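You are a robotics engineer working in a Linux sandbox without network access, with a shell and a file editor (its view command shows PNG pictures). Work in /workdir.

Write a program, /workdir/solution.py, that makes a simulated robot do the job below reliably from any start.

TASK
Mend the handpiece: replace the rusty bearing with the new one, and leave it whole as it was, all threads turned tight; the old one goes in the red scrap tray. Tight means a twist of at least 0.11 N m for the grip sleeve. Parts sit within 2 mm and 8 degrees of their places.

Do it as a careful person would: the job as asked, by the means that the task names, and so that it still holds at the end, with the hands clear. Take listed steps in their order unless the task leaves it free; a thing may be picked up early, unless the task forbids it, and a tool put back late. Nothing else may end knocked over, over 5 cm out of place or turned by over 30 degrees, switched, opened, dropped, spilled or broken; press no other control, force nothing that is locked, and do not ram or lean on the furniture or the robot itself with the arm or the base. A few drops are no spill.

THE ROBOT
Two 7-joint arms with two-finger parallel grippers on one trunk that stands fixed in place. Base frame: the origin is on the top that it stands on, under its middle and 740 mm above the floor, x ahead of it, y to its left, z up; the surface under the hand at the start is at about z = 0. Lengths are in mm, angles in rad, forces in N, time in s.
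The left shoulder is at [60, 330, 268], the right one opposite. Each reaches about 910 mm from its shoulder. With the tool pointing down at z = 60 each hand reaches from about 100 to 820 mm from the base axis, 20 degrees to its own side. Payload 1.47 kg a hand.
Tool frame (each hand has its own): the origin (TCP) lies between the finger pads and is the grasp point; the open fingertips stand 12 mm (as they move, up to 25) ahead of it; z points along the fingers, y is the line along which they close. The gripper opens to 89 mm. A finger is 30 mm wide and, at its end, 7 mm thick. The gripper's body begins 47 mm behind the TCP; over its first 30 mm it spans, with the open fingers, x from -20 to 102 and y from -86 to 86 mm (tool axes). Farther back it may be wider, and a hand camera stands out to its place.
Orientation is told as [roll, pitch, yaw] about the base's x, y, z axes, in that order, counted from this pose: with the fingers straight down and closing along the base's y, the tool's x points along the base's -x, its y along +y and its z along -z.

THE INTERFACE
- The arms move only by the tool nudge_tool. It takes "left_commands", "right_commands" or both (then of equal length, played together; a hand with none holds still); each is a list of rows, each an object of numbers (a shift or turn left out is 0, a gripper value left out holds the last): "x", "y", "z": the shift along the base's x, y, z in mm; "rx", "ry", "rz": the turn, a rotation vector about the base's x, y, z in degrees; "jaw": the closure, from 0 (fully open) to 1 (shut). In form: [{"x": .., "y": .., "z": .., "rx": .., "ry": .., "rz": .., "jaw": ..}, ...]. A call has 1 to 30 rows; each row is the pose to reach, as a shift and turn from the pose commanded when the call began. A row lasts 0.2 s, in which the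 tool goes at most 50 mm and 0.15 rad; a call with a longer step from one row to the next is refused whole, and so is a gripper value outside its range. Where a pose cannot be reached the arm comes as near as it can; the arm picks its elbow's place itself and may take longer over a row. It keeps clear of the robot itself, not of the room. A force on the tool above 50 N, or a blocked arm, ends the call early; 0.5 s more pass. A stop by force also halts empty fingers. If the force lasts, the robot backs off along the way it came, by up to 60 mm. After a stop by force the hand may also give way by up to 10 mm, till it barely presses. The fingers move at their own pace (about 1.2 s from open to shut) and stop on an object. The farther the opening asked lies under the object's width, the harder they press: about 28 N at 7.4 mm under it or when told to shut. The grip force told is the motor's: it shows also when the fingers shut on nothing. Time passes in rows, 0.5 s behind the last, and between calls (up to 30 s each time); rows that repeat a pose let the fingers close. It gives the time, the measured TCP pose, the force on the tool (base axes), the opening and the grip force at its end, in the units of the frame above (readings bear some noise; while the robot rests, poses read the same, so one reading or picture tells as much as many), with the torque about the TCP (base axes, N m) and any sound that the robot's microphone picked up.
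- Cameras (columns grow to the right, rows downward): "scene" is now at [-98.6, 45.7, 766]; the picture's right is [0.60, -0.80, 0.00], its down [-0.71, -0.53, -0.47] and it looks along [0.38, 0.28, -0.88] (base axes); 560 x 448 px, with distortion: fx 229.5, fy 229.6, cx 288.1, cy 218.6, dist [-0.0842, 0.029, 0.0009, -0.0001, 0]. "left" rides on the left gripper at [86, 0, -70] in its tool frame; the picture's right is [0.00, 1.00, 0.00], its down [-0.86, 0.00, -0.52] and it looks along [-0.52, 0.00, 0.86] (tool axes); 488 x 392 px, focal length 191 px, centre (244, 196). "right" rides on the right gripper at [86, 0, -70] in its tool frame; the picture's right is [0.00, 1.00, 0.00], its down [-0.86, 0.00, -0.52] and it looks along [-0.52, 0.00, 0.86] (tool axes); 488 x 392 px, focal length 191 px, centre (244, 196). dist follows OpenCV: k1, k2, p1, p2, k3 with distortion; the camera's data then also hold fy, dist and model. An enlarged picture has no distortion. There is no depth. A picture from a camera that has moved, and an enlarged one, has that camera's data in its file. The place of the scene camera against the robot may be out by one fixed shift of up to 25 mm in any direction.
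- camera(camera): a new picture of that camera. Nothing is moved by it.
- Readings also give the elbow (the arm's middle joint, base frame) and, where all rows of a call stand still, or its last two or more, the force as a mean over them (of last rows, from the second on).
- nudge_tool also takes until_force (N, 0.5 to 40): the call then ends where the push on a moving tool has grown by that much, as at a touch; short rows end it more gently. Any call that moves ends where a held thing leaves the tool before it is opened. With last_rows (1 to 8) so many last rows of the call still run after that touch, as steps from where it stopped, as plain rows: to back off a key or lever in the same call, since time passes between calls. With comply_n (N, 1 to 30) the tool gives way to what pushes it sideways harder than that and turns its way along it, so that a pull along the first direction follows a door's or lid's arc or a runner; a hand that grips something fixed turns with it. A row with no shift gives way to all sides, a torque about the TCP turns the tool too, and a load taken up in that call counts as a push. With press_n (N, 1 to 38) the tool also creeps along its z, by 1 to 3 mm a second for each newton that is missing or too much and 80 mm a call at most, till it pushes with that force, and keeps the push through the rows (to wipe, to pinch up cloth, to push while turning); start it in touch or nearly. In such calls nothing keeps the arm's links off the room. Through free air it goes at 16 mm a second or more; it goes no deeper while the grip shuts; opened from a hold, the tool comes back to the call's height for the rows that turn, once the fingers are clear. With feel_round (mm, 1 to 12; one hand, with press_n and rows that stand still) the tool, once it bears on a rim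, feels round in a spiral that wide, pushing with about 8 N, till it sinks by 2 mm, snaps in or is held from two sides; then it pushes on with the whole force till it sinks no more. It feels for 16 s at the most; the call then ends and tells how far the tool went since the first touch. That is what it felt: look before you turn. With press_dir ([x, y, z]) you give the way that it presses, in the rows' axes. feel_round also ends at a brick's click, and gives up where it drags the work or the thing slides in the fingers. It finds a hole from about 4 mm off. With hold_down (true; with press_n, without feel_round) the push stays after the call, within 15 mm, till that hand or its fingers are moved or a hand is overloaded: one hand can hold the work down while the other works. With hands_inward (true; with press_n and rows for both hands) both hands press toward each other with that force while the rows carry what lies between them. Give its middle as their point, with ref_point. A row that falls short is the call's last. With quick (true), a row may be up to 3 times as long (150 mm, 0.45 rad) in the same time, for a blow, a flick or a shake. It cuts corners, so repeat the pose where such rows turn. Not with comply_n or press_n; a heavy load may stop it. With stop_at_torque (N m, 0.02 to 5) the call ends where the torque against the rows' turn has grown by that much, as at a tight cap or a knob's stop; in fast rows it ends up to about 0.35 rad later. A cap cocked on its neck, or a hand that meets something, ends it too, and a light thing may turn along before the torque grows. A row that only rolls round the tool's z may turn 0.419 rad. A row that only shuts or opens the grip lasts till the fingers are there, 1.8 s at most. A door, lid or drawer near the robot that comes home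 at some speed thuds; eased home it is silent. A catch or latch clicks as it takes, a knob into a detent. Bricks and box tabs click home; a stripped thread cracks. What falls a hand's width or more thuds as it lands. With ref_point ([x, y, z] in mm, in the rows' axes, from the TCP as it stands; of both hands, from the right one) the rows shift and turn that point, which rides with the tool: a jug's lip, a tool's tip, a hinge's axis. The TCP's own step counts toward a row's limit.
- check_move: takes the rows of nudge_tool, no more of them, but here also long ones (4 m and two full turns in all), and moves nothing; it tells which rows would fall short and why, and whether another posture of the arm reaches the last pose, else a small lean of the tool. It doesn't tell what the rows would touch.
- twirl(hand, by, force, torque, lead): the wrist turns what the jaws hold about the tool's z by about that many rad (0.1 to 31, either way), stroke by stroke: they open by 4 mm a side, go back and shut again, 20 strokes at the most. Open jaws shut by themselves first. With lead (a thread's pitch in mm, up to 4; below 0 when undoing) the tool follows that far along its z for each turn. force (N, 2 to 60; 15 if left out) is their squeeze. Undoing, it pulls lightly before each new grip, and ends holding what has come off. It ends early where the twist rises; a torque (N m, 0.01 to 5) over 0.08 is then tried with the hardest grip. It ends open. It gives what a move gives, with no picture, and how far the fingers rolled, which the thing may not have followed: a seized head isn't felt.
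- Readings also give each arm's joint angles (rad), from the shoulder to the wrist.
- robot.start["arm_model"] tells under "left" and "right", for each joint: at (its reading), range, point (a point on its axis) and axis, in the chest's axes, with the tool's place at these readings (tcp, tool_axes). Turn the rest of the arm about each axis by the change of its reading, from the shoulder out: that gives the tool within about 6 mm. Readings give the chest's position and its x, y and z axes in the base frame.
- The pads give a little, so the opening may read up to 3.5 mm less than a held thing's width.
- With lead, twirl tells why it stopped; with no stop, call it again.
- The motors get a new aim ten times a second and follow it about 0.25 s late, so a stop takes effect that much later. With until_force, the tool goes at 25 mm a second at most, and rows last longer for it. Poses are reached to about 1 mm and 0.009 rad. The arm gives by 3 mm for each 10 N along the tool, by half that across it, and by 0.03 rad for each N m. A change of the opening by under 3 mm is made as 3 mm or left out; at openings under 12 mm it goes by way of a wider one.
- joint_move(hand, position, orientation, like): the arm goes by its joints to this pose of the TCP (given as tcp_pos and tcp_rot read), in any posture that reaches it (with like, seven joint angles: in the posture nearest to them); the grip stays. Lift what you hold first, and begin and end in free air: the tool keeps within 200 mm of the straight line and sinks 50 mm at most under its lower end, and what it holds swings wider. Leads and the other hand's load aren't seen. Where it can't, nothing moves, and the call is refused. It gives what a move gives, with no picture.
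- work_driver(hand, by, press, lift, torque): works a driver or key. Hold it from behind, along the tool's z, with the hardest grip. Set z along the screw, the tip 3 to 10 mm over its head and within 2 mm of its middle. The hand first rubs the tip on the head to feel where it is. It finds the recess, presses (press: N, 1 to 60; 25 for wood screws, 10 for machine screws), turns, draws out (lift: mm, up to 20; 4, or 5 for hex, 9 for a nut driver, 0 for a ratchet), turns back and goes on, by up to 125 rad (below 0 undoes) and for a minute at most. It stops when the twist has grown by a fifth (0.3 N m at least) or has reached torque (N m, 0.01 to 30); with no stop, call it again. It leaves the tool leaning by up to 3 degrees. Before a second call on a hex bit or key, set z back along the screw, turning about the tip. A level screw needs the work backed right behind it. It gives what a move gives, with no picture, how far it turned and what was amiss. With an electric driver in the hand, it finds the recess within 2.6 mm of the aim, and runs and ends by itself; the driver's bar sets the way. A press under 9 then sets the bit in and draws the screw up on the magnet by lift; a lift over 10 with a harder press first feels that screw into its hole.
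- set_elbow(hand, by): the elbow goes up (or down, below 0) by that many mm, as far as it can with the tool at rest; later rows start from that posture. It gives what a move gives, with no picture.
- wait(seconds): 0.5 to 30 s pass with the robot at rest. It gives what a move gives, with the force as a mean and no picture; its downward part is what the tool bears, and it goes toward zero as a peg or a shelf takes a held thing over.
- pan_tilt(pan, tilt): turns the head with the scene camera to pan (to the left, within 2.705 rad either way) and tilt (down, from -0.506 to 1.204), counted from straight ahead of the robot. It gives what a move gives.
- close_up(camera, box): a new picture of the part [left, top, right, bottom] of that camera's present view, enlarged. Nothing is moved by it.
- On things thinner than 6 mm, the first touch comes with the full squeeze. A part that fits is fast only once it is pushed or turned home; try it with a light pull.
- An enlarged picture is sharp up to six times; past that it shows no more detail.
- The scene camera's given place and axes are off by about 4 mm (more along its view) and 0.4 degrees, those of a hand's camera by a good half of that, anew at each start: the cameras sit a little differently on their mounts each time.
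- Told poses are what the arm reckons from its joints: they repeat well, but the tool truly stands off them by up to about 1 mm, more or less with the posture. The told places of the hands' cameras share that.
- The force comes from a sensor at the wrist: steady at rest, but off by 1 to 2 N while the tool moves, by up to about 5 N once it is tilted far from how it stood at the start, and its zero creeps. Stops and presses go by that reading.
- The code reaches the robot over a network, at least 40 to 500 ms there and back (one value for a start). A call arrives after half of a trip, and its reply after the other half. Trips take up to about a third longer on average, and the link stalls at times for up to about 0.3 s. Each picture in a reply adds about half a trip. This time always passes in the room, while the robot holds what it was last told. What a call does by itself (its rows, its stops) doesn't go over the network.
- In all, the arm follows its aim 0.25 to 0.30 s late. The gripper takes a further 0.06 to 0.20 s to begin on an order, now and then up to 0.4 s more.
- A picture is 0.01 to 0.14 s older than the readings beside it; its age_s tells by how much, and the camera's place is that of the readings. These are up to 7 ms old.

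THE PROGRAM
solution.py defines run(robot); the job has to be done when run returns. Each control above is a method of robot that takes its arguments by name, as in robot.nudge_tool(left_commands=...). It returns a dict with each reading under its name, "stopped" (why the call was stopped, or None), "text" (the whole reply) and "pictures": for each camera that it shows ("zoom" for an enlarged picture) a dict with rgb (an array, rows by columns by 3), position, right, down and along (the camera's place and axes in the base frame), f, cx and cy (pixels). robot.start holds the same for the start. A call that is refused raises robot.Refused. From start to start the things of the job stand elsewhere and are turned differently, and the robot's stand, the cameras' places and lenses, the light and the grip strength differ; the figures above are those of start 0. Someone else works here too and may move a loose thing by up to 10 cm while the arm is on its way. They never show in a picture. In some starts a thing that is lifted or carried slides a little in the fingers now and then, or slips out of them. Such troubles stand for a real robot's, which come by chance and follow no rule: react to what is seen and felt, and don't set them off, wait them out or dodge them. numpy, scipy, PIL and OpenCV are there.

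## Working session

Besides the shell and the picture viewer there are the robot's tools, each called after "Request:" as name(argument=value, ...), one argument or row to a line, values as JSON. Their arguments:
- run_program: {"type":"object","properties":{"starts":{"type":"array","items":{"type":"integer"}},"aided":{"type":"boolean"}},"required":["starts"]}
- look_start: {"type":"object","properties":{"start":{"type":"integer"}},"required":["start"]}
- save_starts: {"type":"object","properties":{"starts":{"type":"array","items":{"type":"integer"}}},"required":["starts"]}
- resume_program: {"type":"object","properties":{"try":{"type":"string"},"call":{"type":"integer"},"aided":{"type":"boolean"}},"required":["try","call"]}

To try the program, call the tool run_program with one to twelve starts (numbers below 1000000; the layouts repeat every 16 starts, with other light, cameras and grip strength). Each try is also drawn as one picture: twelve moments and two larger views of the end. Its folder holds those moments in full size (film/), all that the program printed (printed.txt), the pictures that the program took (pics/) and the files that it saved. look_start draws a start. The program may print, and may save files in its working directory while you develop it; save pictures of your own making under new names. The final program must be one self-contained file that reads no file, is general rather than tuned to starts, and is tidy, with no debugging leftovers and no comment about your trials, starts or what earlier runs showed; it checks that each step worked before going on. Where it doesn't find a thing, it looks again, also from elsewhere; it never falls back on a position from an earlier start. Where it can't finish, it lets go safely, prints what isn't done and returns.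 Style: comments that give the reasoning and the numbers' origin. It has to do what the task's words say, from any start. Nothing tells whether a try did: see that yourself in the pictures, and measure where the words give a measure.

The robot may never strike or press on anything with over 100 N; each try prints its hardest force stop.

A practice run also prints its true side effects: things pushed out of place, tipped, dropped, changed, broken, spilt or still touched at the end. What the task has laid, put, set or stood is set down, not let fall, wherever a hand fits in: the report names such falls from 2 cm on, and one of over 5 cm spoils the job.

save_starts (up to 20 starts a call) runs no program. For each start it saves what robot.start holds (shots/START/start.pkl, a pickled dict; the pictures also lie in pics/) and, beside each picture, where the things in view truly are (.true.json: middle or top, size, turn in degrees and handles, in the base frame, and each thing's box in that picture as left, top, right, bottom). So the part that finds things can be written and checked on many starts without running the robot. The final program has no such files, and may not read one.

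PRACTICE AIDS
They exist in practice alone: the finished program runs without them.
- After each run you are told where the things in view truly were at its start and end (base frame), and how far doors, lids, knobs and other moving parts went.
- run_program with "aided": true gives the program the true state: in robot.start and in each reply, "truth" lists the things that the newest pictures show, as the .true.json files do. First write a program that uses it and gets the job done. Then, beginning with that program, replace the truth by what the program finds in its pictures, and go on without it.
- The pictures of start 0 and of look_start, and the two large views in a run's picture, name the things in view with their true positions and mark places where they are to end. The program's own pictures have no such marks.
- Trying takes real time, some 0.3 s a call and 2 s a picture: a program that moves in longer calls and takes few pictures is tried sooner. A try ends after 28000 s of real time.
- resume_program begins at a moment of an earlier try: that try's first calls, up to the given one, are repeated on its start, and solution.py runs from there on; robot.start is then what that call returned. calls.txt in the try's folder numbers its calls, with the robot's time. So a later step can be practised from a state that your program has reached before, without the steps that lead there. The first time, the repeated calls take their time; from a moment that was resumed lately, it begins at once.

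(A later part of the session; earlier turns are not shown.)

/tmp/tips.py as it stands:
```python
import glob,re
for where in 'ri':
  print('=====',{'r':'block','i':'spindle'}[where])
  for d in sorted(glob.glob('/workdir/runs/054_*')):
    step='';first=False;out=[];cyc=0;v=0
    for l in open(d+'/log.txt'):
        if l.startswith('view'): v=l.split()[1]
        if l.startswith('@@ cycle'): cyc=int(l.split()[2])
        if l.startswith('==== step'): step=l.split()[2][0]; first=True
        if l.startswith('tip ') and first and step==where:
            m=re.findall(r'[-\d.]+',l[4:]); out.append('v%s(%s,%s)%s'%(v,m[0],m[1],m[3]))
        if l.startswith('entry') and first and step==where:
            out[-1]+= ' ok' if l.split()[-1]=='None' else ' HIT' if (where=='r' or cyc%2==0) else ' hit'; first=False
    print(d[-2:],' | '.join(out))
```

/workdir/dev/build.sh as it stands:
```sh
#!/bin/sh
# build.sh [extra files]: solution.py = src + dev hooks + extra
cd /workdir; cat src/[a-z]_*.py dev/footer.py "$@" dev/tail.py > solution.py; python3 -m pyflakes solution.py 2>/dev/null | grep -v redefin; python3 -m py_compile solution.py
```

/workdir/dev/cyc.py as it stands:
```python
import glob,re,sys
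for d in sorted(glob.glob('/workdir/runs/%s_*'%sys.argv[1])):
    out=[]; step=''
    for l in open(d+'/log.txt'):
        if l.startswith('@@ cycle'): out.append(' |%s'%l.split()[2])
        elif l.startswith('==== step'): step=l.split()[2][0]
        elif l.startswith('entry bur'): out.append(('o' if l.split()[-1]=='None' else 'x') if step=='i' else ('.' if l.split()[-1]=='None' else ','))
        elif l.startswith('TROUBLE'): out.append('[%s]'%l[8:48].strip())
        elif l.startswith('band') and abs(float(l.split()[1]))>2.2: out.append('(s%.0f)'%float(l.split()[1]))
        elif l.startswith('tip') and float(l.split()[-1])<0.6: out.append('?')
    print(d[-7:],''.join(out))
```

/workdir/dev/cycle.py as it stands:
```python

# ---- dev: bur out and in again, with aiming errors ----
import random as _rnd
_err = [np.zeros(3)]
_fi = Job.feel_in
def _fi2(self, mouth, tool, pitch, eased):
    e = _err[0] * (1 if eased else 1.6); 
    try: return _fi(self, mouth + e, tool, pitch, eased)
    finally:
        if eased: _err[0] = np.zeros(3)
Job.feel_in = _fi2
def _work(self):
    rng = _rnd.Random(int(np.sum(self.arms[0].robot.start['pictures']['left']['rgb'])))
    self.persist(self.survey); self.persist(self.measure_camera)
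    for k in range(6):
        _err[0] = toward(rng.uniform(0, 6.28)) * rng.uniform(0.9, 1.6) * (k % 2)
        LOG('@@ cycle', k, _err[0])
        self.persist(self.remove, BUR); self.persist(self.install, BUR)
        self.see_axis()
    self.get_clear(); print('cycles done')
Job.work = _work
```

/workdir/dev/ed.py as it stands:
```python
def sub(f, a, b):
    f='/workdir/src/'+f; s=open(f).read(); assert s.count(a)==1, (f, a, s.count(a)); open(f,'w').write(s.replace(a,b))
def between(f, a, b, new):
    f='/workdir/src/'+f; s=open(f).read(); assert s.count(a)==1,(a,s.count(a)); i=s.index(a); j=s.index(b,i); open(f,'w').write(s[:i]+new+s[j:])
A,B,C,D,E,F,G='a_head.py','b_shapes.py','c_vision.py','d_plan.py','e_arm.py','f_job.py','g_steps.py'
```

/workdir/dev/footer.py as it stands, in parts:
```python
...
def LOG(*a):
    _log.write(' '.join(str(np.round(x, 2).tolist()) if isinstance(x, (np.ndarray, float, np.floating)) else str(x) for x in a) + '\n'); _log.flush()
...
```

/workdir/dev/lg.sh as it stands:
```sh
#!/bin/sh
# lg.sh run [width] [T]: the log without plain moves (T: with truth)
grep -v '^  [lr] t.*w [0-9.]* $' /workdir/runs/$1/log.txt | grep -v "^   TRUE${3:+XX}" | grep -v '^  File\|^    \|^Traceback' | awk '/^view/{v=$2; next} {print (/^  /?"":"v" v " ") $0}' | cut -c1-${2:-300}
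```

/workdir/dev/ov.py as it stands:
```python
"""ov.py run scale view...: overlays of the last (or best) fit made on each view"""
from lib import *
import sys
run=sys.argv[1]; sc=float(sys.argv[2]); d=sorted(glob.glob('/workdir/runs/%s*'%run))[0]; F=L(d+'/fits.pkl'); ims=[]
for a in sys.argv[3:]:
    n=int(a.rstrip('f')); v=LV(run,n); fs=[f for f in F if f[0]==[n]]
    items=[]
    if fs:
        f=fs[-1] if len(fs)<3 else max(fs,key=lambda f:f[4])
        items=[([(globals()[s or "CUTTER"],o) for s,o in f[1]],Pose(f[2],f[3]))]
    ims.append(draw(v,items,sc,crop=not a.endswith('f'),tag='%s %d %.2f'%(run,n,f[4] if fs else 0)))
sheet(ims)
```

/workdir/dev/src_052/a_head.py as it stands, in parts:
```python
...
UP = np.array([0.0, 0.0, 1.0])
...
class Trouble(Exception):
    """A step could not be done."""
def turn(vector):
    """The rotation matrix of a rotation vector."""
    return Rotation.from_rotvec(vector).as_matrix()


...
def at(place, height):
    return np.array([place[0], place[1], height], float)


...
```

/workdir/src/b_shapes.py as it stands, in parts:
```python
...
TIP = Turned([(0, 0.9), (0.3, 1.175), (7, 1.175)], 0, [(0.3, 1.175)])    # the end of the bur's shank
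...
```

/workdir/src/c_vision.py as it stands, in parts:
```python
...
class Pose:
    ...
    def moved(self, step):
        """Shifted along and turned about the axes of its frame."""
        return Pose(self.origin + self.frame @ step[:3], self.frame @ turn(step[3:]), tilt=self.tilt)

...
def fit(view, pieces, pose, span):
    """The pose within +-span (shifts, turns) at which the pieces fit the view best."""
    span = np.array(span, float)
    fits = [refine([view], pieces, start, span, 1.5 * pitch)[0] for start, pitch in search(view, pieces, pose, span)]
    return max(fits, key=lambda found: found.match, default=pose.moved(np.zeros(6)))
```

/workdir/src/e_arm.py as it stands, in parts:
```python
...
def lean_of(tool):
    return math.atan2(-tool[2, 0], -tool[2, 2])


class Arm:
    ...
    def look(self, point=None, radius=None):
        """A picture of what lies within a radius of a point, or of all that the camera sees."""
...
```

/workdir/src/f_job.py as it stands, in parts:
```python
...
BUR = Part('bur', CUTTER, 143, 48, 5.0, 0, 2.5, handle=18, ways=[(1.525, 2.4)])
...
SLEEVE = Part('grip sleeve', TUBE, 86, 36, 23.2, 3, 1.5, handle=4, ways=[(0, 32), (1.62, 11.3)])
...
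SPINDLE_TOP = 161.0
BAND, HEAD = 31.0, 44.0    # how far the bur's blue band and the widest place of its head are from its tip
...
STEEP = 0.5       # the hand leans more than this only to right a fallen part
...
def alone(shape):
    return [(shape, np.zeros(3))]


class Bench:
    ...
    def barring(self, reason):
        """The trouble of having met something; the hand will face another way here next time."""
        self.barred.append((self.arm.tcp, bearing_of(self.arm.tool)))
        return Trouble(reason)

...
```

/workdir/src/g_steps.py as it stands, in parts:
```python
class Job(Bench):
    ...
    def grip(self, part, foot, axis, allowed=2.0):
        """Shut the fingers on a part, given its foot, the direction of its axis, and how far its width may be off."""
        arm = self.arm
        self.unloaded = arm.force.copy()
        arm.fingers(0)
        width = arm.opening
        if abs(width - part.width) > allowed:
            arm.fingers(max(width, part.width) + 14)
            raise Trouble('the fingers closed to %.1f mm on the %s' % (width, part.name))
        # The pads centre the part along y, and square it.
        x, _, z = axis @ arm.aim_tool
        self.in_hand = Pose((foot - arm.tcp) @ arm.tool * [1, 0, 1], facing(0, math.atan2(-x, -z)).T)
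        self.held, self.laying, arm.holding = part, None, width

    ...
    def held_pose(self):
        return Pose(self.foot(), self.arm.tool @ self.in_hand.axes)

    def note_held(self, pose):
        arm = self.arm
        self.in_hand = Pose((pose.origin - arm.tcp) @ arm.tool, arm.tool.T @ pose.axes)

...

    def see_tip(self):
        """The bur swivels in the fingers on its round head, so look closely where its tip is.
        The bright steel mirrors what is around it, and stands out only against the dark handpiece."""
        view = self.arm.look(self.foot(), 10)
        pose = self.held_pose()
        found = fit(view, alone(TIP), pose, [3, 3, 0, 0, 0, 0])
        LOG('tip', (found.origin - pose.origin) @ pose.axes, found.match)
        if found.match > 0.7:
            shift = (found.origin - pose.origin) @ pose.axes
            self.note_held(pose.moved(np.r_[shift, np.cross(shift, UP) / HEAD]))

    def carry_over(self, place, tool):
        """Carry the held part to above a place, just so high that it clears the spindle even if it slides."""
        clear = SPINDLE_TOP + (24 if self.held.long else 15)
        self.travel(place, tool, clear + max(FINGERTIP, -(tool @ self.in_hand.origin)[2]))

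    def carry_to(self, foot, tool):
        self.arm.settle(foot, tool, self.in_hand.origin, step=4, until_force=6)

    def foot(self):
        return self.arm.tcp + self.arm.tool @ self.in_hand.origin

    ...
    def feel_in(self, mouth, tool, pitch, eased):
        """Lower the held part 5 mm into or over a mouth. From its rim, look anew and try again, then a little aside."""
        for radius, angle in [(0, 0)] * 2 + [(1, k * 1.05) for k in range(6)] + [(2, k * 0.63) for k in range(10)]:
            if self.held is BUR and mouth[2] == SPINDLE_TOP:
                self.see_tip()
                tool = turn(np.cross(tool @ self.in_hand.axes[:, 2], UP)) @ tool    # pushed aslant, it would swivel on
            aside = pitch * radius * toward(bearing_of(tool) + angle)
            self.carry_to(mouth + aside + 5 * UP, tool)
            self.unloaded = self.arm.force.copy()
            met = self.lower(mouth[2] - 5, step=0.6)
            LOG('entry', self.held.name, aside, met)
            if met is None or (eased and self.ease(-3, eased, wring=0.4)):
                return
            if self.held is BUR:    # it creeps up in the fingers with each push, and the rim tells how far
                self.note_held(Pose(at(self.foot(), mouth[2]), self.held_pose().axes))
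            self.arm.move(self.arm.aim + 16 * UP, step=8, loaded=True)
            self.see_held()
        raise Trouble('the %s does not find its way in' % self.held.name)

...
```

```bash
cd /workdir; dev/lg.sh 056_start79 190 T| awk '/@@ cycle 1/{f=1} f' | grep -v 'held bur\|^v[0-9]* band\|speck' | awk '/step install/{g=1} g' | head -190
```

```text
v34 ==== step install bur 5
v34 stance [228.26, 295.51, 58.0] 0.0 0.16 -0.0 28.57 28.57
v35 board again [208.26, 297.51, 0.0] 0.91
v36 board fits [0.15, 0.15, 0.67, 0.15]
v37 standing bur [227.65, 295.24, 10.0] [1.33, -0.65, 0.0] 0.56
v38 block [0.79, -0.19, 0.0] 0.51
   TRUE trimming bur [227, 296, 36] tilt 2
   TRUE trimming bur [227, 295, 62] tilt 2
v38 stance [264.92, 172.24, 120.0] 0.0 0.16 -0.0 30.0 30
   TRUE trimming bur [227, 296, 211] tilt 2
   TRUE trimming bur [262, 173, 211] tilt 2
   TRUE trimming bur [265, 172, 202] tilt 2
   TRUE trimming bur [264, 172, 203] tilt 3
v40 axis [0.2, 0.2, -0.0] 0.71
v41 tip [-0.57, -0.57, 0.0] 0.54
   TRUE trimming bur [264, 172, 192] tilt 2
   TRUE trimming bur [264, 172, 193] tilt 2
   TRUE trimming bur [264, 172, 191] tilt 2
   TRUE trimming bur [264, 172, 187] tilt 3
v41 entry bur [0.0, -0.0, 0.0] 160.89
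   TRUE trimming bur [264, 172, 187] tilt 4
v41 ease 0.39 208.8:0.7(0) 209.0:3.0(1) 208.7:5.4(1) 208.7:6.4(1)
   TRUE trimming bur [264, 172, 202] tilt 3
v43 tip [-1.4, -0.67, 0.0] 0.49
   TRUE trimming bur [263, 173, 193] tilt 3
   TRUE trimming bur [263, 171, 192] tilt 3
   TRUE trimming bur [263, 172, 192] tilt 3
   TRUE trimming bur [263, 171, 192] tilt 3
   TRUE trimming bur [263, 171, 187] tilt 3
v43 entry bur [0.0, -0.0, 0.0] 160.58
   TRUE trimming bur [264, 171, 187] tilt 3
v43 ease 0.4 208.4:0.2(0) 208.8:2.7(0) 209.0:4.6(0) 208.7:6.0(0)
   TRUE trimming bur [264, 171, 201] tilt 3
v45 tip [-0.84, -1.13, -0.0] 0.57
   TRUE trimming bur [264, 171, 192] tilt 3
   TRUE trimming bur [264, 171, 187] tilt 3
v45 entry bur [0.79, -0.61, 0.0] 161.11
   TRUE trimming bur [265, 170, 187] tilt 3
   TRUE trimming bur [265, 171, 187] tilt 2
   TRUE trimming bur [265, 171, 187] tilt 4
v45 ease 0.4 208.6:0.7(0) 208.6:2.6(0) 208.4:4.4(1) 208.5:6.0(1)
   TRUE trimming bur [265, 171, 187] tilt 3
   TRUE trimming bur [264, 172, 201] tilt 3
   TRUE trimming bur [264, 171, 201] tilt 3
v47 tip [-0.98, -1.16, 0.0] 0.44
   TRUE trimming bur [264, 172, 192] tilt 3
   TRUE trimming bur [265, 173, 191] tilt 4
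   TRUE trimming bur [264, 172, 192] tilt 3
   TRUE trimming bur [265, 172, 191] tilt 3
   TRUE trimming bur [265, 172, 187] tilt 3
v47 entry bur [0.92, 0.38, 0.0] 161.11
   TRUE trimming bur [265, 173, 187] tilt 3
   TRUE trimming bur [265, 173, 187] tilt 4
   TRUE trimming bur [265, 172, 187] tilt 4
v47 ease 0.39 208.3:0.4(0) 208.2:2.6(1) 208.1:5.2(1) 208.0:6.3(1)
   TRUE trimming bur [265, 173, 187] tilt 4
   TRUE trimming bur [265, 173, 201] tilt 4
v49 tip [-1.5, -0.08, 0.0] 0.65
   TRUE trimming bur [263, 174, 192] tilt 4
   TRUE trimming bur [264, 173, 192] tilt 4
   TRUE trimming bur [264, 173, 187] tilt 3
v49 entry bur [0.13, 0.99, 0.0] 161.1
   TRUE trimming bur [264, 173, 187] tilt 4
   TRUE trimming bur [264, 173, 187] tilt 3
   TRUE trimming bur [265, 172, 187] tilt 3
v49 ease 0.39 208.0:0.6(1) 207.9:2.7(0) 207.9:3.7(1) 207.7:5.7(1)
   TRUE trimming bur [264, 173, 187] tilt 4
   TRUE trimming bur [264, 173, 201] tilt 3
v51 tip [-1.09, -0.43, 0.0] 0.47
   TRUE trimming bur [263, 173, 192] tilt 3
   TRUE trimming bur [263, 173, 187] tilt 3
v51 entry bur [-0.8, 0.6, 0.0] 161.0
   TRUE trimming bur [263, 173, 187] tilt 4
   TRUE trimming bur [263, 172, 187] tilt 4
   TRUE trimming bur [263, 173, 187] tilt 4
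v51 ease 0.39 207.8:0.9(0) 207.7:3.3(0) 207.6:4.6(1) 207.6:6.6(1)
   TRUE trimming bur [263, 173, 187] tilt 3
   TRUE trimming bur [262, 173, 202] tilt 3
   TRUE trimming bur [263, 172, 202] tilt 4
v53 tip [-0.83, 1.39, -0.0] 0.43
   TRUE trimming bur [263, 172, 192] tilt 3
   TRUE trimming bur [263, 172, 187] tilt 4
v53 entry bur [-0.92, -0.39, 0.0] 161.02
   TRUE trimming bur [263, 172, 187] tilt 5
v53 ease 0.39 207.4:0.3(0) 207.6:2.4(1) 207.3:4.2(0) 207.4:6.1(2)
   TRUE trimming bur [262, 172, 201] tilt 5
v55 tip [-2.83, 0.22, 0.0] 0.48
   TRUE trimming bur [263, 172, 193] tilt 5
   TRUE trimming bur [263, 171, 192] tilt 5
   TRUE trimming bur [263, 172, 187] tilt 5
v55 entry bur [-0.12, -0.99, 0.0] 161.02
   TRUE trimming bur [263, 172, 187] tilt 6
   TRUE trimming bur [263, 171, 187] tilt 6
   TRUE trimming bur [263, 172, 187] tilt 7
v55 ease 0.39 207.2:0.7(0) 207.0:2.6(1) 206.9:4.1(2) 206.9:6.0(0)
   TRUE trimming bur [263, 171, 187] tilt 6
   TRUE trimming bur [262, 172, 201] tilt 6
v57 tip [-3.39, -0.8, 0.0] 0.54
   TRUE trimming bur [264, 171, 191] tilt 6
   TRUE trimming bur [265, 172, 193] tilt 6
   TRUE trimming bur [264, 171, 191] tilt 6
   TRUE trimming bur [264, 171, 192] tilt 7
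   TRUE trimming bur [264, 171, 187] tilt 7
v57 entry bur [1.58, -1.22, 0.0] 161.03
   TRUE trimming bur [264, 171, 187] tilt 8
   TRUE trimming bur [265, 172, 187] tilt 9
   TRUE trimming bur [265, 171, 187] tilt 9
   TRUE trimming bur [265, 172, 187] tilt 10
   TRUE trimming bur [265, 171, 187] tilt 10
   TRUE trimming bur [266, 171, 187] tilt 11
   TRUE trimming bur [265, 170, 187] tilt 10
v57 ease 0.39 206.9:0.4(0) 207.1:3.0(1) 206.7:3.8(2) 206.4:6.3(1) 206.3:6.0(2) 205.8:7.5(2) 205.8:7.1(2) 205.4:8.5(2) 205.5:7.6(2)
   TRUE trimming bur [265, 171, 187] tilt 10
   TRUE trimming bur [264, 171, 201] tilt 10
v59 tip [-2.91, -0.99, 0.0] 0.31
   TRUE trimming bur [264, 174, 191] tilt 9
   TRUE trimming bur [265, 173, 192] tilt 9
   TRUE trimming bur [264, 173, 191] tilt 9
   TRUE trimming bur [265, 174, 187] tilt 9
v59 entry bur [2.0, -0.05, 0.0] 161.08
   TRUE trimming bur [265, 173, 187] tilt 9
   TRUE trimming bur [265, 173, 187] tilt 10
   TRUE trimming bur [265, 173, 187] tilt 11
   TRUE trimming bur [265, 173, 187] tilt 12
   TRUE trimming bur [265, 174, 187] tilt 12
   TRUE trimming bur [266, 175, 183] tilt 13
v59 ease 0.39 205.6:0.6(0) 205.4:2.8(2) 205.1:4.9(3) 205.1:6.8(3) 204.8:6.9(2) 204.4:6.6(3) 201.1:0.4(0)
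   TRUE trimming bur [265, 174, 183] tilt 13
   TRUE trimming bur [264, 176, 174] tilt 16
   TRUE trimming bur [263, 176, 169] tilt 18
   TRUE trimming bur [263, 176, 169] tilt 20
v59 ease 0.0 186.5:2.0(2) 186.0:2.7(2) 185.9:5.5(3) 185.8:6.9(2) 185.8:6.6(2)
v59 down bur 141.28
   TRUE trimming bur [262, 347, 2] tilt 88
  l t465 c292 [269.8, 170.7, 185.9] b-38 tilt [-127.0, 100.0] F [-0.7, -0.4, 0.3] q137 [0.6, 0.1, -0.0] w 18.9 heard: thud, thud
v60 height bur [0.19, 0.24, 155.48] 0.01
v60 TROUBLE the bur is not seen on the handpiece
v61 ==== step install bur 4
v62 stance [265.35, 172.13, 120.0] 0.0 0.0 -0.0 30.0 30
v63 axis [0.05, -0.14, -0.0] 0.72
v64 height bur [0.38, 0.49, 155.12] 0.03
v70 RESTING bur [262.02, 347.38, 1.3] [-0.29, -0.96, 0.04] 0.8100000023841858 [0.8100000023841858, 0.6899999976158142, 0.3100000023841858, 0.30000001192092896, 0.23000000417232513, 0.8100000
v71 stance [256.85, 330.15, 25.0] 0.69 0.08 -8.33 5.96 14.02
v71 TROUBLE the fingers do not come down beside the bur
v72 ==== step install bur 3
v79 RESTING bur [261.99, 347.34, 1.25] [-0.28, -0.96, 0.04] 0.7599999904632568 [0.6700000166893005, 0.6700000166893005, 0.23999999463558197, -0.12999999523162842, -0.23000000417232513, 0.75,
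v80 stance [256.88, 330.1, 25.0] 1.28 0.16 -0.0 -7.79 8.67
   TRUE new bearing [191, 319, 20] tilt 0
   TRUE new bearing [191, 319, 21] tilt 0
   TRUE new bearing [192, 320, 20] tilt 0
v80 TROUBLE the fingers do not come down beside the bur
   TRUE new bearing [191, 320, 21] tilt 0
v81 ==== step install bur 2
v89 RESTING bur [262.26, 347.65, 1.76] [-0.29, -0.96, 0.04] 0.7900000214576721 [0.7900000214576721, 0.7900000214576721, 0.28999999165534973, -0.17000000178813934, -0.1599999964237213, 0.7900
v90 stance [257.1, 330.41, 25.0] 0.69 0.08 -8.33 -41.69 14.39
   TRUE new bearing [191, 319, 21] tilt 0
v90 tips 2.68 shift -8
v90 TROUBLE the fingers closed to 0.0 mm on the bur
   TRUE new bearing [190, 319, 21] tilt 0; parts board [205, 296, 13] tilt 0
v91 ==== step install bur 1
v99 RESTING bur [262.36, 347.59, 2.1] [-0.29, -0.96, 0.03] 0.7400000095367432 [0.7200000286102295, 0.7200000286102295, 0.3100000023841858, 0.25999999046325684, -0.10999999940395355, 0.740000
v100 stance [257.22, 330.34, 25.0] 0.69 0.08 -8.33 -41.54 14.46
   TRUE new bearing [191, 319, 21] tilt 0
   TRUE trimming bur [262, 348, 2] tilt 88
v100 tips 2.68 shift -8
v100 TROUBLE the fingers closed to 0.0 mm on the bur
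v101 ==== step install bur 0
v109 RESTING bur [262.22, 347.84, 1.45] [-0.29, -0.96, 0.04] 0.7699999809265137 [0.7200000286102295, 0.7599999904632568, 0.2199999988079071, -0.07999999821186066, -0.18000000715255737, 0.75,
v110 stance [257.09, 330.61, 25.0] 0.69 0.08 -8.33 -41.6 14.5
   TRUE parts board [206, 296, 13] tilt 0
v110 tips 2.28 shift -8
v110 TROUBLE the fingers closed to 0.0 mm on the bur
v111 <run_path>.Trouble: the fingers closed to 0.0 mm on the bur
v111 
```

```bash
cd /workdir; ./py dev/ov.py 056_start79 1.0 41f 43f 49f 55f 57f 26f; cp pics/m.png pics/m1.png; grep -B1 '^tip ' runs/056_start84/log.txt | grep -A1 view | paste - - - | awk '{print $2,$4,$5,$7}' | head -20 | tr '\n' ';'; grep -B1 '^tip ' runs/056_start72/log.txt | head -2
```

```text
25 [-0.78, 0.58, 0.8;46 [-0.7, -0.59, 0.94;48 [-1.43, 2.8, 0.66;50 [-0.47, 1.98, 0.69;52 [-1.04, 2.77, 0.75;54 [-2.7, -0.0, 0.0;56 [1.14, -1.16, 0.49;58 [0.57, -1.17, 0.56;60 [0.14, -0.16, 0.54;62 [-0.76, -2.49, 0.63;64 [0.0, 0.0, 0.0;66 [0.0, 0.0, 0.0;68 [0.0, 0.0, 0.0;84 [-0.94, -0.56, 0.8;105 [-0.32, 0.21, 0.9;107 [-0.1, -0.02, 0.97;109 [0.07, -0.0, 0.97;111 [-0.16, 0.0, 0.95;113 [0.09, -0.13, 0.97;115 [-0.22, -0.19, 0.87;view 25
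tip [0.06, -0.22, 0.0] 0.99
```

View /workdir/pics/m1.png

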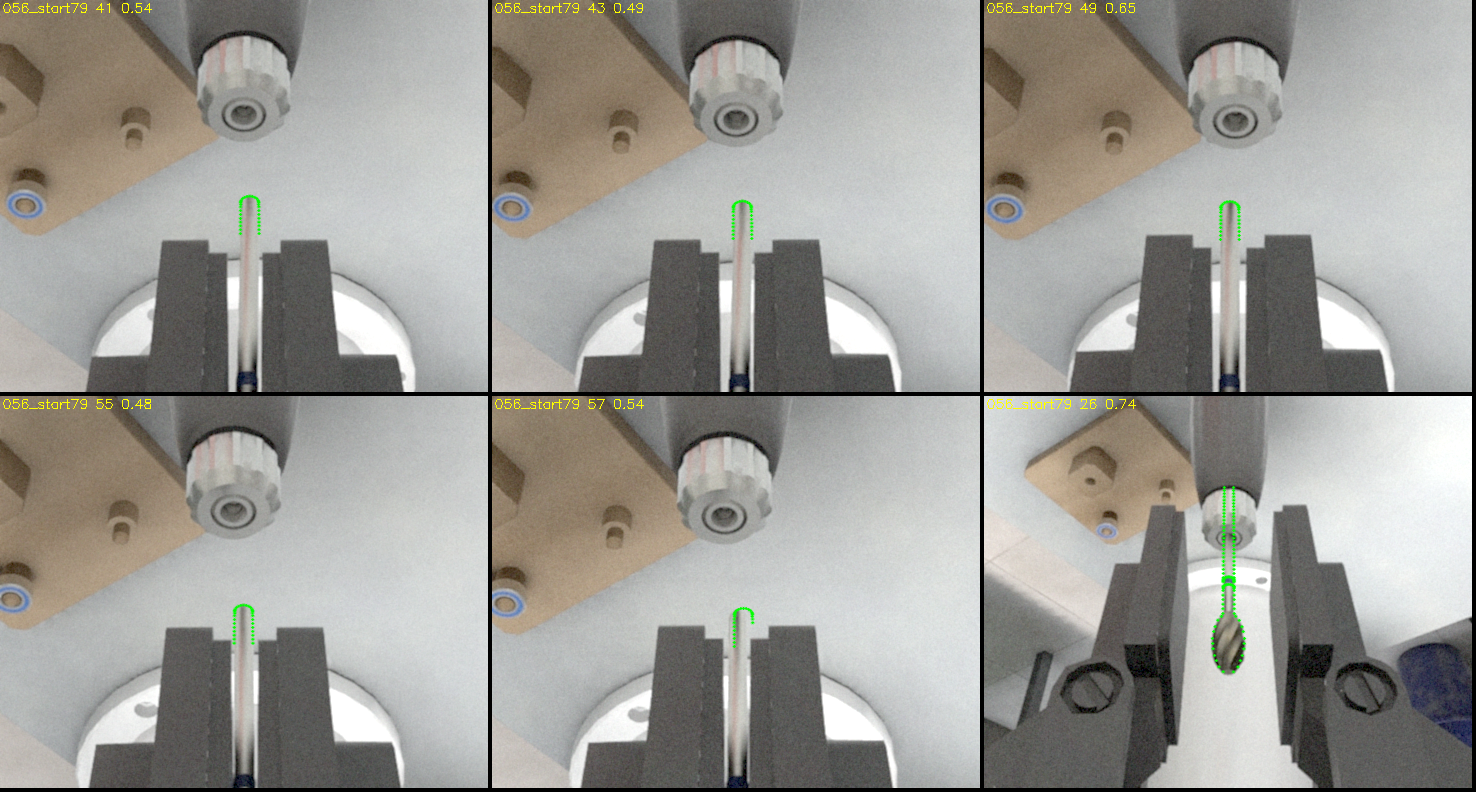

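```bash
cd /workdir; cat > /tmp/e.py <<'E'
from ed import *
between(G, "    def see_tip(self", "    def carry_over", '''    def straighten(self, tool):
        """The bur swivels in the fingers on its round head, and more so when it is pushed aslant.
        Look where its tip is, and return the tool's axes that hold it upright."""
        # Its bright steel mirrors the bench, so hold it where the dark sleeve is behind it.
        sight, behind = tool @ (self.arm.lens - self.in_hand.origin), at(self.axis, SLEEVE.seat + 26)
        self.carry_to(behind + sight * (SPINDLE_TOP + 15 - behind[2]) / sight[2], tool)
        view = self.arm.look(self.foot(), 10)
        pose = self.held_pose()
        found = fit(view, alone(TIP), pose, [4, 4, 0, 0, 0, 0])
        LOG('tip', (found.origin - pose.origin) @ pose.axes, found.match)
        if found.match > 0.65:
            shift = (found.origin - pose.origin) @ pose.axes
            self.note_held(pose.moved(np.r_[shift, np.cross(shift, UP) / HEAD]))
        return turn(np.cross(tool @ self.in_hand.axes[:, 2], UP)) @ tool

''')
sub(G, '''            if self.held is BUR and mouth[2] == SPINDLE_TOP:
                self.see_tip()
                tool = turn(np.cross(tool @ self.in_hand.axes[:, 2], UP)) @ tool    # pushed aslant, it would swivel on
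''', '''            if self.held is BUR and mouth[2] == SPINDLE_TOP and lean_of(tool) > -STEEP:
                tool = self.straighten(tool)
''')
sub(G, "raise Trouble('the fingers closed to %.1f mm on the %s'", "raise self.barring('the fingers closed to %.1f mm on the %s'")
E
./py /tmp/e.py; sed -i 's/for k in range(6):/for k in range(4):/; s/e = _err\[0\] \* (1 if eased else 1.6); /e = _err[0] * (1 if eased else 0); /' dev/cycle.py; dev/build.sh dev/cycle.py
```

```text
(no output)
```

Request:
run_program(
  starts=[32,57,64,65,68,72,73,76,79,81,84,89],
  aided=true,
)

```text
start 32: the program ran to its end; ended at 538 s after 324 calls; force stops 0; side effects: none; picture: runs/057_start32/film.png
truly, at the start (base frame, mm): new bearing middle [158.0, 237.0, 21.0], turned -82.0 degrees; trimming bur middle [265.0, 172.0, 169.0], turned -90.0 degrees; grip sleeve middle [265.0, 172.0, 118.0], turned -90.0 degrees; dust cap middle [265.0, 172.0, 156.0], turned -90.0 degrees; scrap top [225.0, 88.0, 4.0], turned -18.0 degrees
truly, at the end (base frame, mm): new bearing middle [160.0, 237.0, 21.0], turned -82.0 degrees; trimming bur middle [265.0, 172.0, 169.0], turned -106.0 degrees; grip sleeve middle [265.0, 172.0, 118.0], turned -90.0 degrees; dust cap middle [265.0, 172.0, 156.0], turned -90.0 degrees; scrap top [225.0, 88.0, 4.0], turned -18.0 degrees; red scrap tray middle [225.0, 88.0, 10.0], turned -18.0 degrees; parts board middle [179.0, 218.0, 13.0], turned -82.0 degrees; handpiece leaflet middle [584.0, 172.0, 133.0], turned -90.0 degrees
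cycles done

start 57: the program ran to its end; ended at 564 s after 331 calls; force stops 0; side effects: none; picture: runs/057_start57/film.png
truly, at the start (base frame, mm): trimming bur middle [165.0, 172.0, 169.0], turned -90.0 degrees; grip sleeve middle [165.0, 172.0, 118.0], turned -90.0 degrees; dust cap middle [165.0, 172.0, 156.0], turned -90.0 degrees; scrap top [223.0, 96.0, 4.0], turned -143.0 degrees; handpiece leaflet middle [507.0, 167.0, 133.0], turned -90.0 degrees
truly, at the end (base frame, mm): trimming bur middle [165.0, 172.0, 169.0], turned -37.0 degrees; grip sleeve middle [165.0, 172.0, 118.0], turned -90.0 degrees; dust cap middle [165.0, 172.0, 156.0], turned -90.0 degrees; scrap top [223.0, 96.0, 4.0], turned -143.0 degrees; red scrap tray middle [223.0, 96.0, 10.0], turned -143.0 degrees; parts board middle [71.0, 179.0, 13.0], turned -85.0 degrees; guide pin middle [314.0, -554.0, 61.0], turned -90.0 degrees; plaster mould middle [155.0, -651.0, 14.0], turned -90.0 degrees; gold flask bottom middle [155.0, -773.0, 17.0], turned -90.0 degrees; yellow lower cast middle [149.0, -57.0, 17.0], turned -90.0 degrees
cycles done

start 64: the program ran to its end; ended at 545 s after 372 calls; force stops 0; side effects: none; picture: runs/057_start64/film.png
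truly, at the start (base frame, mm): new bearing middle [158.0, 237.0, 21.0], turned -82.0 degrees; trimming bur middle [265.0, 172.0, 169.0], turned -90.0 degrees; grip sleeve middle [265.0, 172.0, 118.0], turned -90.0 degrees; dust cap middle [265.0, 172.0, 156.0], turned -90.0 degrees; scrap top [225.0, 88.0, 4.0], turned -18.0 degrees; red scrap tray middle [225.0, 88.0, 10.0], turned -18.0 degrees; yellow lower cast middle [249.0, -57.0, 17.0], turned -90.0 degrees; handpiece leaflet middle [584.0, 172.0, 133.0], turned -90.0 degrees; upper articulator frame middle [403.0, -100.0, 10.0], turned -90.0 degrees; black mounting plate middle [250.0, -152.0, 7.0], turned -90.0 degrees; parts board middle [177.0, 218.0, 13.0], turned -82.0 degrees
truly, at the end (base frame, mm): new bearing middle [160.0, 236.0, 21.0], turned -82.0 degrees; trimming bur middle [265.0, 172.0, 169.0], turned -105.0 degrees; grip sleeve middle [265.0, 172.0, 118.0], turned -90.0 degrees; dust cap middle [265.0, 172.0, 156.0], turned -90.0 degrees; scrap top [225.0, 88.0, 4.0], turned -18.0 degrees; red scrap tray middle [225.0, 88.0, 10.0], turned -18.0 degrees; parts board middle [178.0, 216.0, 13.0], turned -82.0 degrees; handpiece leaflet middle [584.0, 172.0, 133.0], turned -90.0 degrees
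cycles done

start 65: the program ran to its end; ended at 530 s after 377 calls; force stops 0; side effects: none; picture: runs/057_start65/film.png
truly, at the start (base frame, mm): new bearing middle [214.0, 293.0, 21.0], turned -110.0 degrees; trimming bur middle [265.0, 172.0, 169.0], turned -90.0 degrees; grip sleeve middle [265.0, 172.0, 118.0], turned -90.0 degrees; dust cap middle [265.0, 172.0, 156.0], turned -90.0 degrees; scrap top [187.0, 152.0, 4.0], turned -180.0 degrees; parts board middle [221.0, 266.0, 13.0], turned -110.0 degrees; handpiece leaflet middle [586.0, 171.0, 133.0], turned -90.0 degrees; red scrap tray middle [187.0, 152.0, 10.0], turned -180.0 degrees
truly, at the end (base frame, mm): new bearing middle [214.0, 293.0, 21.0], turned -110.0 degrees; trimming bur middle [265.0, 172.0, 169.0], turned -105.0 degrees; grip sleeve middle [265.0, 172.0, 118.0], turned -90.0 degrees; dust cap middle [265.0, 172.0, 156.0], turned -90.0 degrees; scrap top [187.0, 152.0, 4.0], turned -180.0 degrees; red scrap tray middle [187.0, 152.0, 10.0], turned -180.0 degrees; parts board middle [221.0, 267.0, 13.0], turned -110.0 degrees; handpiece leaflet middle [586.0, 171.0, 133.0], turned -90.0 degrees
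cycles done

start 68: the program ran to its end; ended at 515 s after 340 calls; force stops 0; side effects: none; picture: runs/057_start68/film.png
truly, at the start (base frame, mm): new bearing middle [302.0, 488.0, 21.0], turned -104.0 degrees; trimming bur middle [215.0, 422.0, 169.0], turned -90.0 degrees; grip sleeve middle [215.0, 422.0, 118.0], turned -90.0 degrees; dust cap middle [215.0, 422.0, 156.0], turned -90.0 degrees; scrap top [106.0, 592.0, 4.0], turned 3.0 degrees; lower articulator frame middle [250.0, -20.0, 14.0], turned -90.0 degrees; red post middle [364.0, -136.0, 50.0], turned -90.0 degrees; cross bar middle [385.0, -20.0, 4.0], turned -90.0 degrees; upper articulator frame middle [353.0, 150.0, 10.0], turned -90.0 degrees; articulator leaflet middle [579.0, -20.0, 133.0], turned -90.0 degrees; red scrap tray middle [106.0, 592.0, 10.0], turned 3.0 degrees; black mounting plate middle [200.0, 98.0, 7.0], turned -90.0 degrees; pin table middle [316.0, -136.0, 15.0], turned -90.0 degrees; yellow lower cast middle [199.0, 193.0, 17.0], turned -90.0 degrees
truly, at the end (base frame, mm): trimming bur middle [215.0, 422.0, 169.0], turned -83.0 degrees; grip sleeve middle [215.0, 422.0, 118.0], turned -90.0 degrees; dust cap middle [215.0, 422.0, 156.0], turned -90.0 degrees; scrap top [106.0, 592.0, 4.0], turned 3.0 degrees; parts board middle [313.0, 463.0, 13.0], turned -104.0 degrees; red scrap tray middle [106.0, 592.0, 10.0], turned 3.0 degrees; handpiece leaflet middle [534.0, 422.0, 133.0], turned -90.0 degrees; flask clamp middle [245.0, -685.0, 103.0], turned -90.0 degrees; yellow lower cast middle [199.0, 193.0, 17.0], turned -90.0 degrees
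cycles done

start 72: the program ran to its end; ended at 572 s after 393 calls; force stops 0; side effects: none; picture: runs/057_start72/film.png
truly, at the start (base frame, mm): new bearing middle [211.0, 295.0, 21.0], turned -84.0 degrees; trimming bur middle [265.0, 172.0, 169.0], turned -90.0 degrees; grip sleeve middle [265.0, 172.0, 118.0], turned -90.0 degrees; dust cap middle [265.0, 172.0, 156.0], turned -90.0 degrees; scrap top [302.0, 82.0, 4.0], turned -132.0 degrees; parts board middle [229.0, 275.0, 13.0], turned -84.0 degrees; red scrap tray middle [302.0, 82.0, 10.0], turned -132.0 degrees; yellow lower cast middle [249.0, -57.0, 17.0], turned -90.0 degrees
truly, at the end (base frame, mm): new bearing middle [213.0, 294.0, 21.0], turned -84.0 degrees; trimming bur middle [265.0, 172.0, 169.0], turned -60.0 degrees; grip sleeve middle [265.0, 172.0, 118.0], turned -90.0 degrees; dust cap middle [265.0, 172.0, 156.0], turned -90.0 degrees; scrap top [302.0, 82.0, 4.0], turned -132.0 degrees; red scrap tray middle [302.0, 82.0, 10.0], turned -132.0 degrees; parts board middle [231.0, 274.0, 13.0], turned -84.0 degrees; handpiece leaflet middle [584.0, 172.0, 133.0], turned -90.0 degrees
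cycles done

start 73: the program ran to its end; ended at 649 s after 407 calls; force stops 0; side effects: none; picture: runs/057_start73/film.png
truly, at the start (base frame, mm): trimming bur middle [165.0, 172.0, 169.0], turned -90.0 degrees; grip sleeve middle [165.0, 172.0, 118.0], turned -90.0 degrees; dust cap middle [165.0, 172.0, 156.0], turned -90.0 degrees; scrap top [223.0, 96.0, 4.0], turned -143.0 degrees; handpiece leaflet middle [507.0, 167.0, 133.0], turned -90.0 degrees; upper articulator frame middle [303.0, -100.0, 10.0], turned -90.0 degrees
truly, at the end (base frame, mm): trimming bur middle [165.0, 172.0, 169.0], turned -80.0 degrees; grip sleeve middle [165.0, 172.0, 118.0], turned -90.0 degrees; dust cap middle [165.0, 172.0, 156.0], turned -89.0 degrees; scrap top [223.0, 96.0, 4.0], turned -143.0 degrees; red scrap tray middle [223.0, 96.0, 10.0], turned -143.0 degrees; parts board middle [69.0, 178.0, 13.0], turned -85.0 degrees; guide pin middle [314.0, -554.0, 61.0], turned -90.0 degrees; plaster mould middle [155.0, -651.0, 14.0], turned -90.0 degrees; gold flask bottom middle [155.0, -773.0, 17.0], turned -90.0 degrees; yellow lower cast middle [149.0, -57.0, 17.0], turned -90.0 degrees
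cycles done

start 76: the program ran to its end; ended at 640 s after 398 calls; force stops 0; side effects: none; picture: runs/057_start76/film.png
truly, at the start (base frame, mm): new bearing middle [356.0, 242.0, 21.0], turned -85.0 degrees; trimming bur middle [265.0, 172.0, 169.0], turned -90.0 degrees; grip sleeve middle [265.0, 172.0, 118.0], turned -90.0 degrees; dust cap middle [265.0, 172.0, 156.0], turned -90.0 degrees; scrap top [265.0, 59.0, 4.0], turned -90.0 degrees; handpiece leaflet middle [584.0, 172.0, 133.0], turned -90.0 degrees; upper articulator frame middle [403.0, -100.0, 10.0], turned -90.0 degrees; red scrap tray middle [265.0, 59.0, 10.0], turned -90.0 degrees; yellow lower cast middle [249.0, -57.0, 17.0], turned -90.0 degrees; parts board middle [374.0, 221.0, 13.0], turned -85.0 degrees; black mounting plate middle [250.0, -152.0, 7.0], turned -90.0 degrees
truly, at the end (base frame, mm): new bearing middle [357.0, 242.0, 21.0], turned -86.0 degrees; trimming bur middle [265.0, 172.0, 169.0], turned -105.0 degrees; grip sleeve middle [265.0, 172.0, 118.0], turned -90.0 degrees; dust cap middle [265.0, 172.0, 156.0], turned -90.0 degrees; scrap top [265.0, 59.0, 4.0], turned -90.0 degrees; red scrap tray middle [265.0, 59.0, 10.0], turned -90.0 degrees; parts board middle [375.0, 221.0, 13.0], turned -86.0 degrees; handpiece leaflet middle [584.0, 172.0, 133.0], turned -90.0 degrees
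cycles done

start 79: the program ran to its end; ended at 643 s after 389 calls; force stops 0; side effects: none; picture: runs/057_start79/film.png
truly, at the start (base frame, mm): new bearing middle [191.0, 319.0, 21.0], turned -93.0 degrees; trimming bur middle [265.0, 172.0, 169.0], turned -90.0 degrees; grip sleeve middle [265.0, 172.0, 118.0], turned -90.0 degrees; dust cap middle [265.0, 172.0, 156.0], turned -90.0 degrees; scrap top [351.0, 194.0, 4.0], turned -9.0 degrees
truly, at the end (base frame, mm): new bearing middle [193.0, 318.0, 21.0], turned -93.0 degrees; trimming bur middle [265.0, 172.0, 169.0], turned -104.0 degrees; grip sleeve middle [265.0, 172.0, 118.0], turned -90.0 degrees; dust cap middle [265.0, 172.0, 156.0], turned -90.0 degrees; scrap top [351.0, 194.0, 4.0], turned -9.0 degrees; red scrap tray middle [351.0, 194.0, 10.0], turned -9.0 degrees; parts board middle [208.0, 296.0, 13.0], turned -93.0 degrees; handpiece leaflet middle [584.0, 172.0, 133.0], turned -90.0 degrees; yellow lower cast middle [249.0, -57.0, 17.0], turned -90.0 degrees
cycles done

start 81: the program ran to its end; ended at 514 s after 350 calls; force stops 0; side effects: none; picture: runs/057_start81/film.png
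truly, at the start (base frame, mm): new bearing middle [214.0, 292.0, 21.0], turned -110.0 degrees; grip sleeve middle [265.0, 172.0, 118.0], turned -90.0 degrees; dust cap middle [265.0, 172.0, 156.0], turned -90.0 degrees; scrap top [187.0, 152.0, 4.0], turned -180.0 degrees
truly, at the end (base frame, mm): new bearing middle [215.0, 292.0, 21.0], turned -110.0 degrees; trimming bur middle [265.0, 172.0, 169.0], turned -104.0 degrees; grip sleeve middle [265.0, 172.0, 118.0], turned -90.0 degrees; dust cap middle [265.0, 172.0, 156.0], turned -90.0 degrees; scrap top [187.0, 152.0, 4.0], turned -180.0 degrees; red scrap tray middle [187.0, 152.0, 10.0], turned -180.0 degrees; parts board middle [223.0, 266.0, 13.0], turned -110.0 degrees; handpiece leaflet middle [586.0, 170.0, 133.0], turned -90.0 degrees
cycles done

start 84: the program ran to its end; ended at 834 s after 489 calls; force stops 0; side effects: none; picture: runs/057_start84/film.png
truly, at the start (base frame, mm): trimming bur middle [215.0, 422.0, 169.0], turned -90.0 degrees; grip sleeve middle [215.0, 422.0, 118.0], turned -90.0 degrees; dust cap middle [215.0, 422.0, 156.0], turned -90.0 degrees; scrap top [106.0, 592.0, 4.0], turned 3.0 degrees
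truly, at the end (base frame, mm): trimming bur middle [215.0, 422.0, 169.0], turned -83.0 degrees; grip sleeve middle [215.0, 422.0, 118.0], turned -90.0 degrees; dust cap middle [215.0, 422.0, 156.0], turned -85.0 degrees; scrap top [106.0, 592.0, 4.0], turned 3.0 degrees; parts board middle [312.0, 463.0, 13.0], turned -104.0 degrees; red scrap tray middle [106.0, 592.0, 10.0], turned 3.0 degrees; handpiece leaflet middle [534.0, 422.0, 133.0], turned -90.0 degrees; flask clamp middle [245.0, -685.0, 103.0], turned -90.0 degrees
cycles done

start 89: the program ran to its end; ended at 635 s after 397 calls; force stops 0; side effects: none; picture: runs/057_start89/film.png
truly, at the start (base frame, mm): grip sleeve middle [165.0, 172.0, 118.0], turned -90.0 degrees; scrap top [223.0, 96.0, 4.0], turned -143.0 degrees; handpiece leaflet middle [507.0, 167.0, 133.0], turned -90.0 degrees; upper articulator frame middle [303.0, -100.0, 10.0], turned -90.0 degrees; red scrap tray middle [223.0, 96.0, 10.0], turned -143.0 degrees; articulator leaflet middle [529.0, -270.0, 133.0], turned -90.0 degrees
truly, at the end (base frame, mm): trimming bur middle [165.0, 172.0, 169.0], turned -80.0 degrees; grip sleeve middle [165.0, 172.0, 118.0], turned -90.0 degrees; dust cap middle [165.0, 172.0, 156.0], turned -90.0 degrees; scrap top [223.0, 96.0, 4.0], turned -143.0 degrees; red scrap tray middle [223.0, 96.0, 10.0], turned -143.0 degrees; parts board middle [70.0, 180.0, 13.0], turned -84.0 degrees; plaster mould middle [155.0, -651.0, 14.0], turned -90.0 degrees; guide pin middle [314.0, -554.0, 61.0], turned -90.0 degrees; gold flask bottom middle [155.0, -773.0, 17.0], turned -90.0 degrees; yellow lower cast middle [149.0, -57.0, 17.0], turned -90.0 degrees
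cycles done
```

```bash
cd /workdir; ./py dev/cyc.py 057; sed -i 's/054_/057_/' /tmp/tips.py; python3 /tmp/tips.py 2>&1 | sed -n '/spindle/,$p' ; sed -i "s/for where in 'ri'/for where in 'i'/" /tmp/tips.py; python3 /tmp/tips.py; ./py dev/ov.py 057_start79 1.0 25f 42f 44f 46f
```

```text
start32  |0.o |1.x |2.o |3.x
start57  |0.o |1(s14).xx |2.o |3(s-6).x
start64  |0.o |1(s4).x |2.o |3.xxxxx
start65  |0.o |1.xxx |2.[the part has left the fingers]o |3.x
start68  |0.o |1.x |2.o |3(s2).x
start72  |0.o |1.xxxxx |2.x |3.x
start73  |0.o |1.xxxxxo |2.o |3.xx
start76  |0.o |1.xxxxxx |2.o |3.x
start79  |0.o |1.xxo |2.x |3.xxo
start81  |0.o |1.x |2.o |3.x
start84  |0.x |1.xxxxxx |2.o |3.xxxxxo
start89  |0.o |1.o |2.o |3.xxxxxxx
===== spindle
32 v25(-0.75,-0.37)1.0 ok | v41(-0.58,0.46)1.0 hit | v57(-0.43,0.19)1.0 ok | v73(-0.31,-0.11)1.0 hit
57 v24(-0.05,0.11)1.0 ok | v40(-1.05,1.36)1.0 hit | v58(0.44,-0.25)1.0 ok | v74(0.16,-0.2)1.0 hit
64 v25(-0.65,-0.04)1.0 ok | v41(-0.19,-0.41)1.0 hit | v57(-0.89,-0.78)1.0 ok | v73(-0.32,0.14)1.0 hit
65 v25(-0.09,-0.68)1.0 ok | v41(-0.01,-0.22)1.0 hit | v71(-0.28,-0.46)1.0 ok | v87(0.02,-0.03)1.0 hit
68 v25(-0.67,-0.02)1.0 ok | v41(-0.28,-0.04)1.0 hit | v57(-0.43,-0.12)1.0 ok | v73(-0.53,0.31)1.0 hit
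72 v25(-0.33,-0.05)1.0 ok | v41(-0.71,0.1)1.0 hit | v65(-0.12,0.59)1.0 HIT | v81(-0.49,0.33)1.0 hit
73 v24(-0.14,0.02)1.0 ok | v40(0.3,0.1)1.0 hit | v66(-0.73,-0.06)1.0 ok | v82(-0.54,-0.04)1.0 hit
76 v25(-0.3,-0.1)1.0 ok | v41(-0.26,-0.33)1.0 hit | v67(-0.15,-0.07)1.0 ok | v83(-0.34,0.13)1.0 hit
79 v25(-0.15,0.11)1.0 ok | v41(-0.23,-0.61)0.99 hit | v61(-0.34,-0.48)1.0 HIT | v77(-0.28,-0.22)1.0 hit
81 v25(-0.15,0.09)1.0 ok | v41(0.24,-0.18)1.0 hit | v57(-0.24,-0.44)1.0 ok | v73(-0.23,-0.31)1.0 hit
84 v25(-0.74,-0.32)1.0 HIT | v41(-1.49,0.13)1.0 hit | v67(-0.43,0.04)1.0 ok | v83(0.45,0.27)1.0 hit
89 v24(-0.05,0.21)1.0 ok | v40(-0.04,0.41)1.0 ok | v56(0.2,-0.25)1.0 ok | v72(-0.59,-0.05)1.0 hit
```

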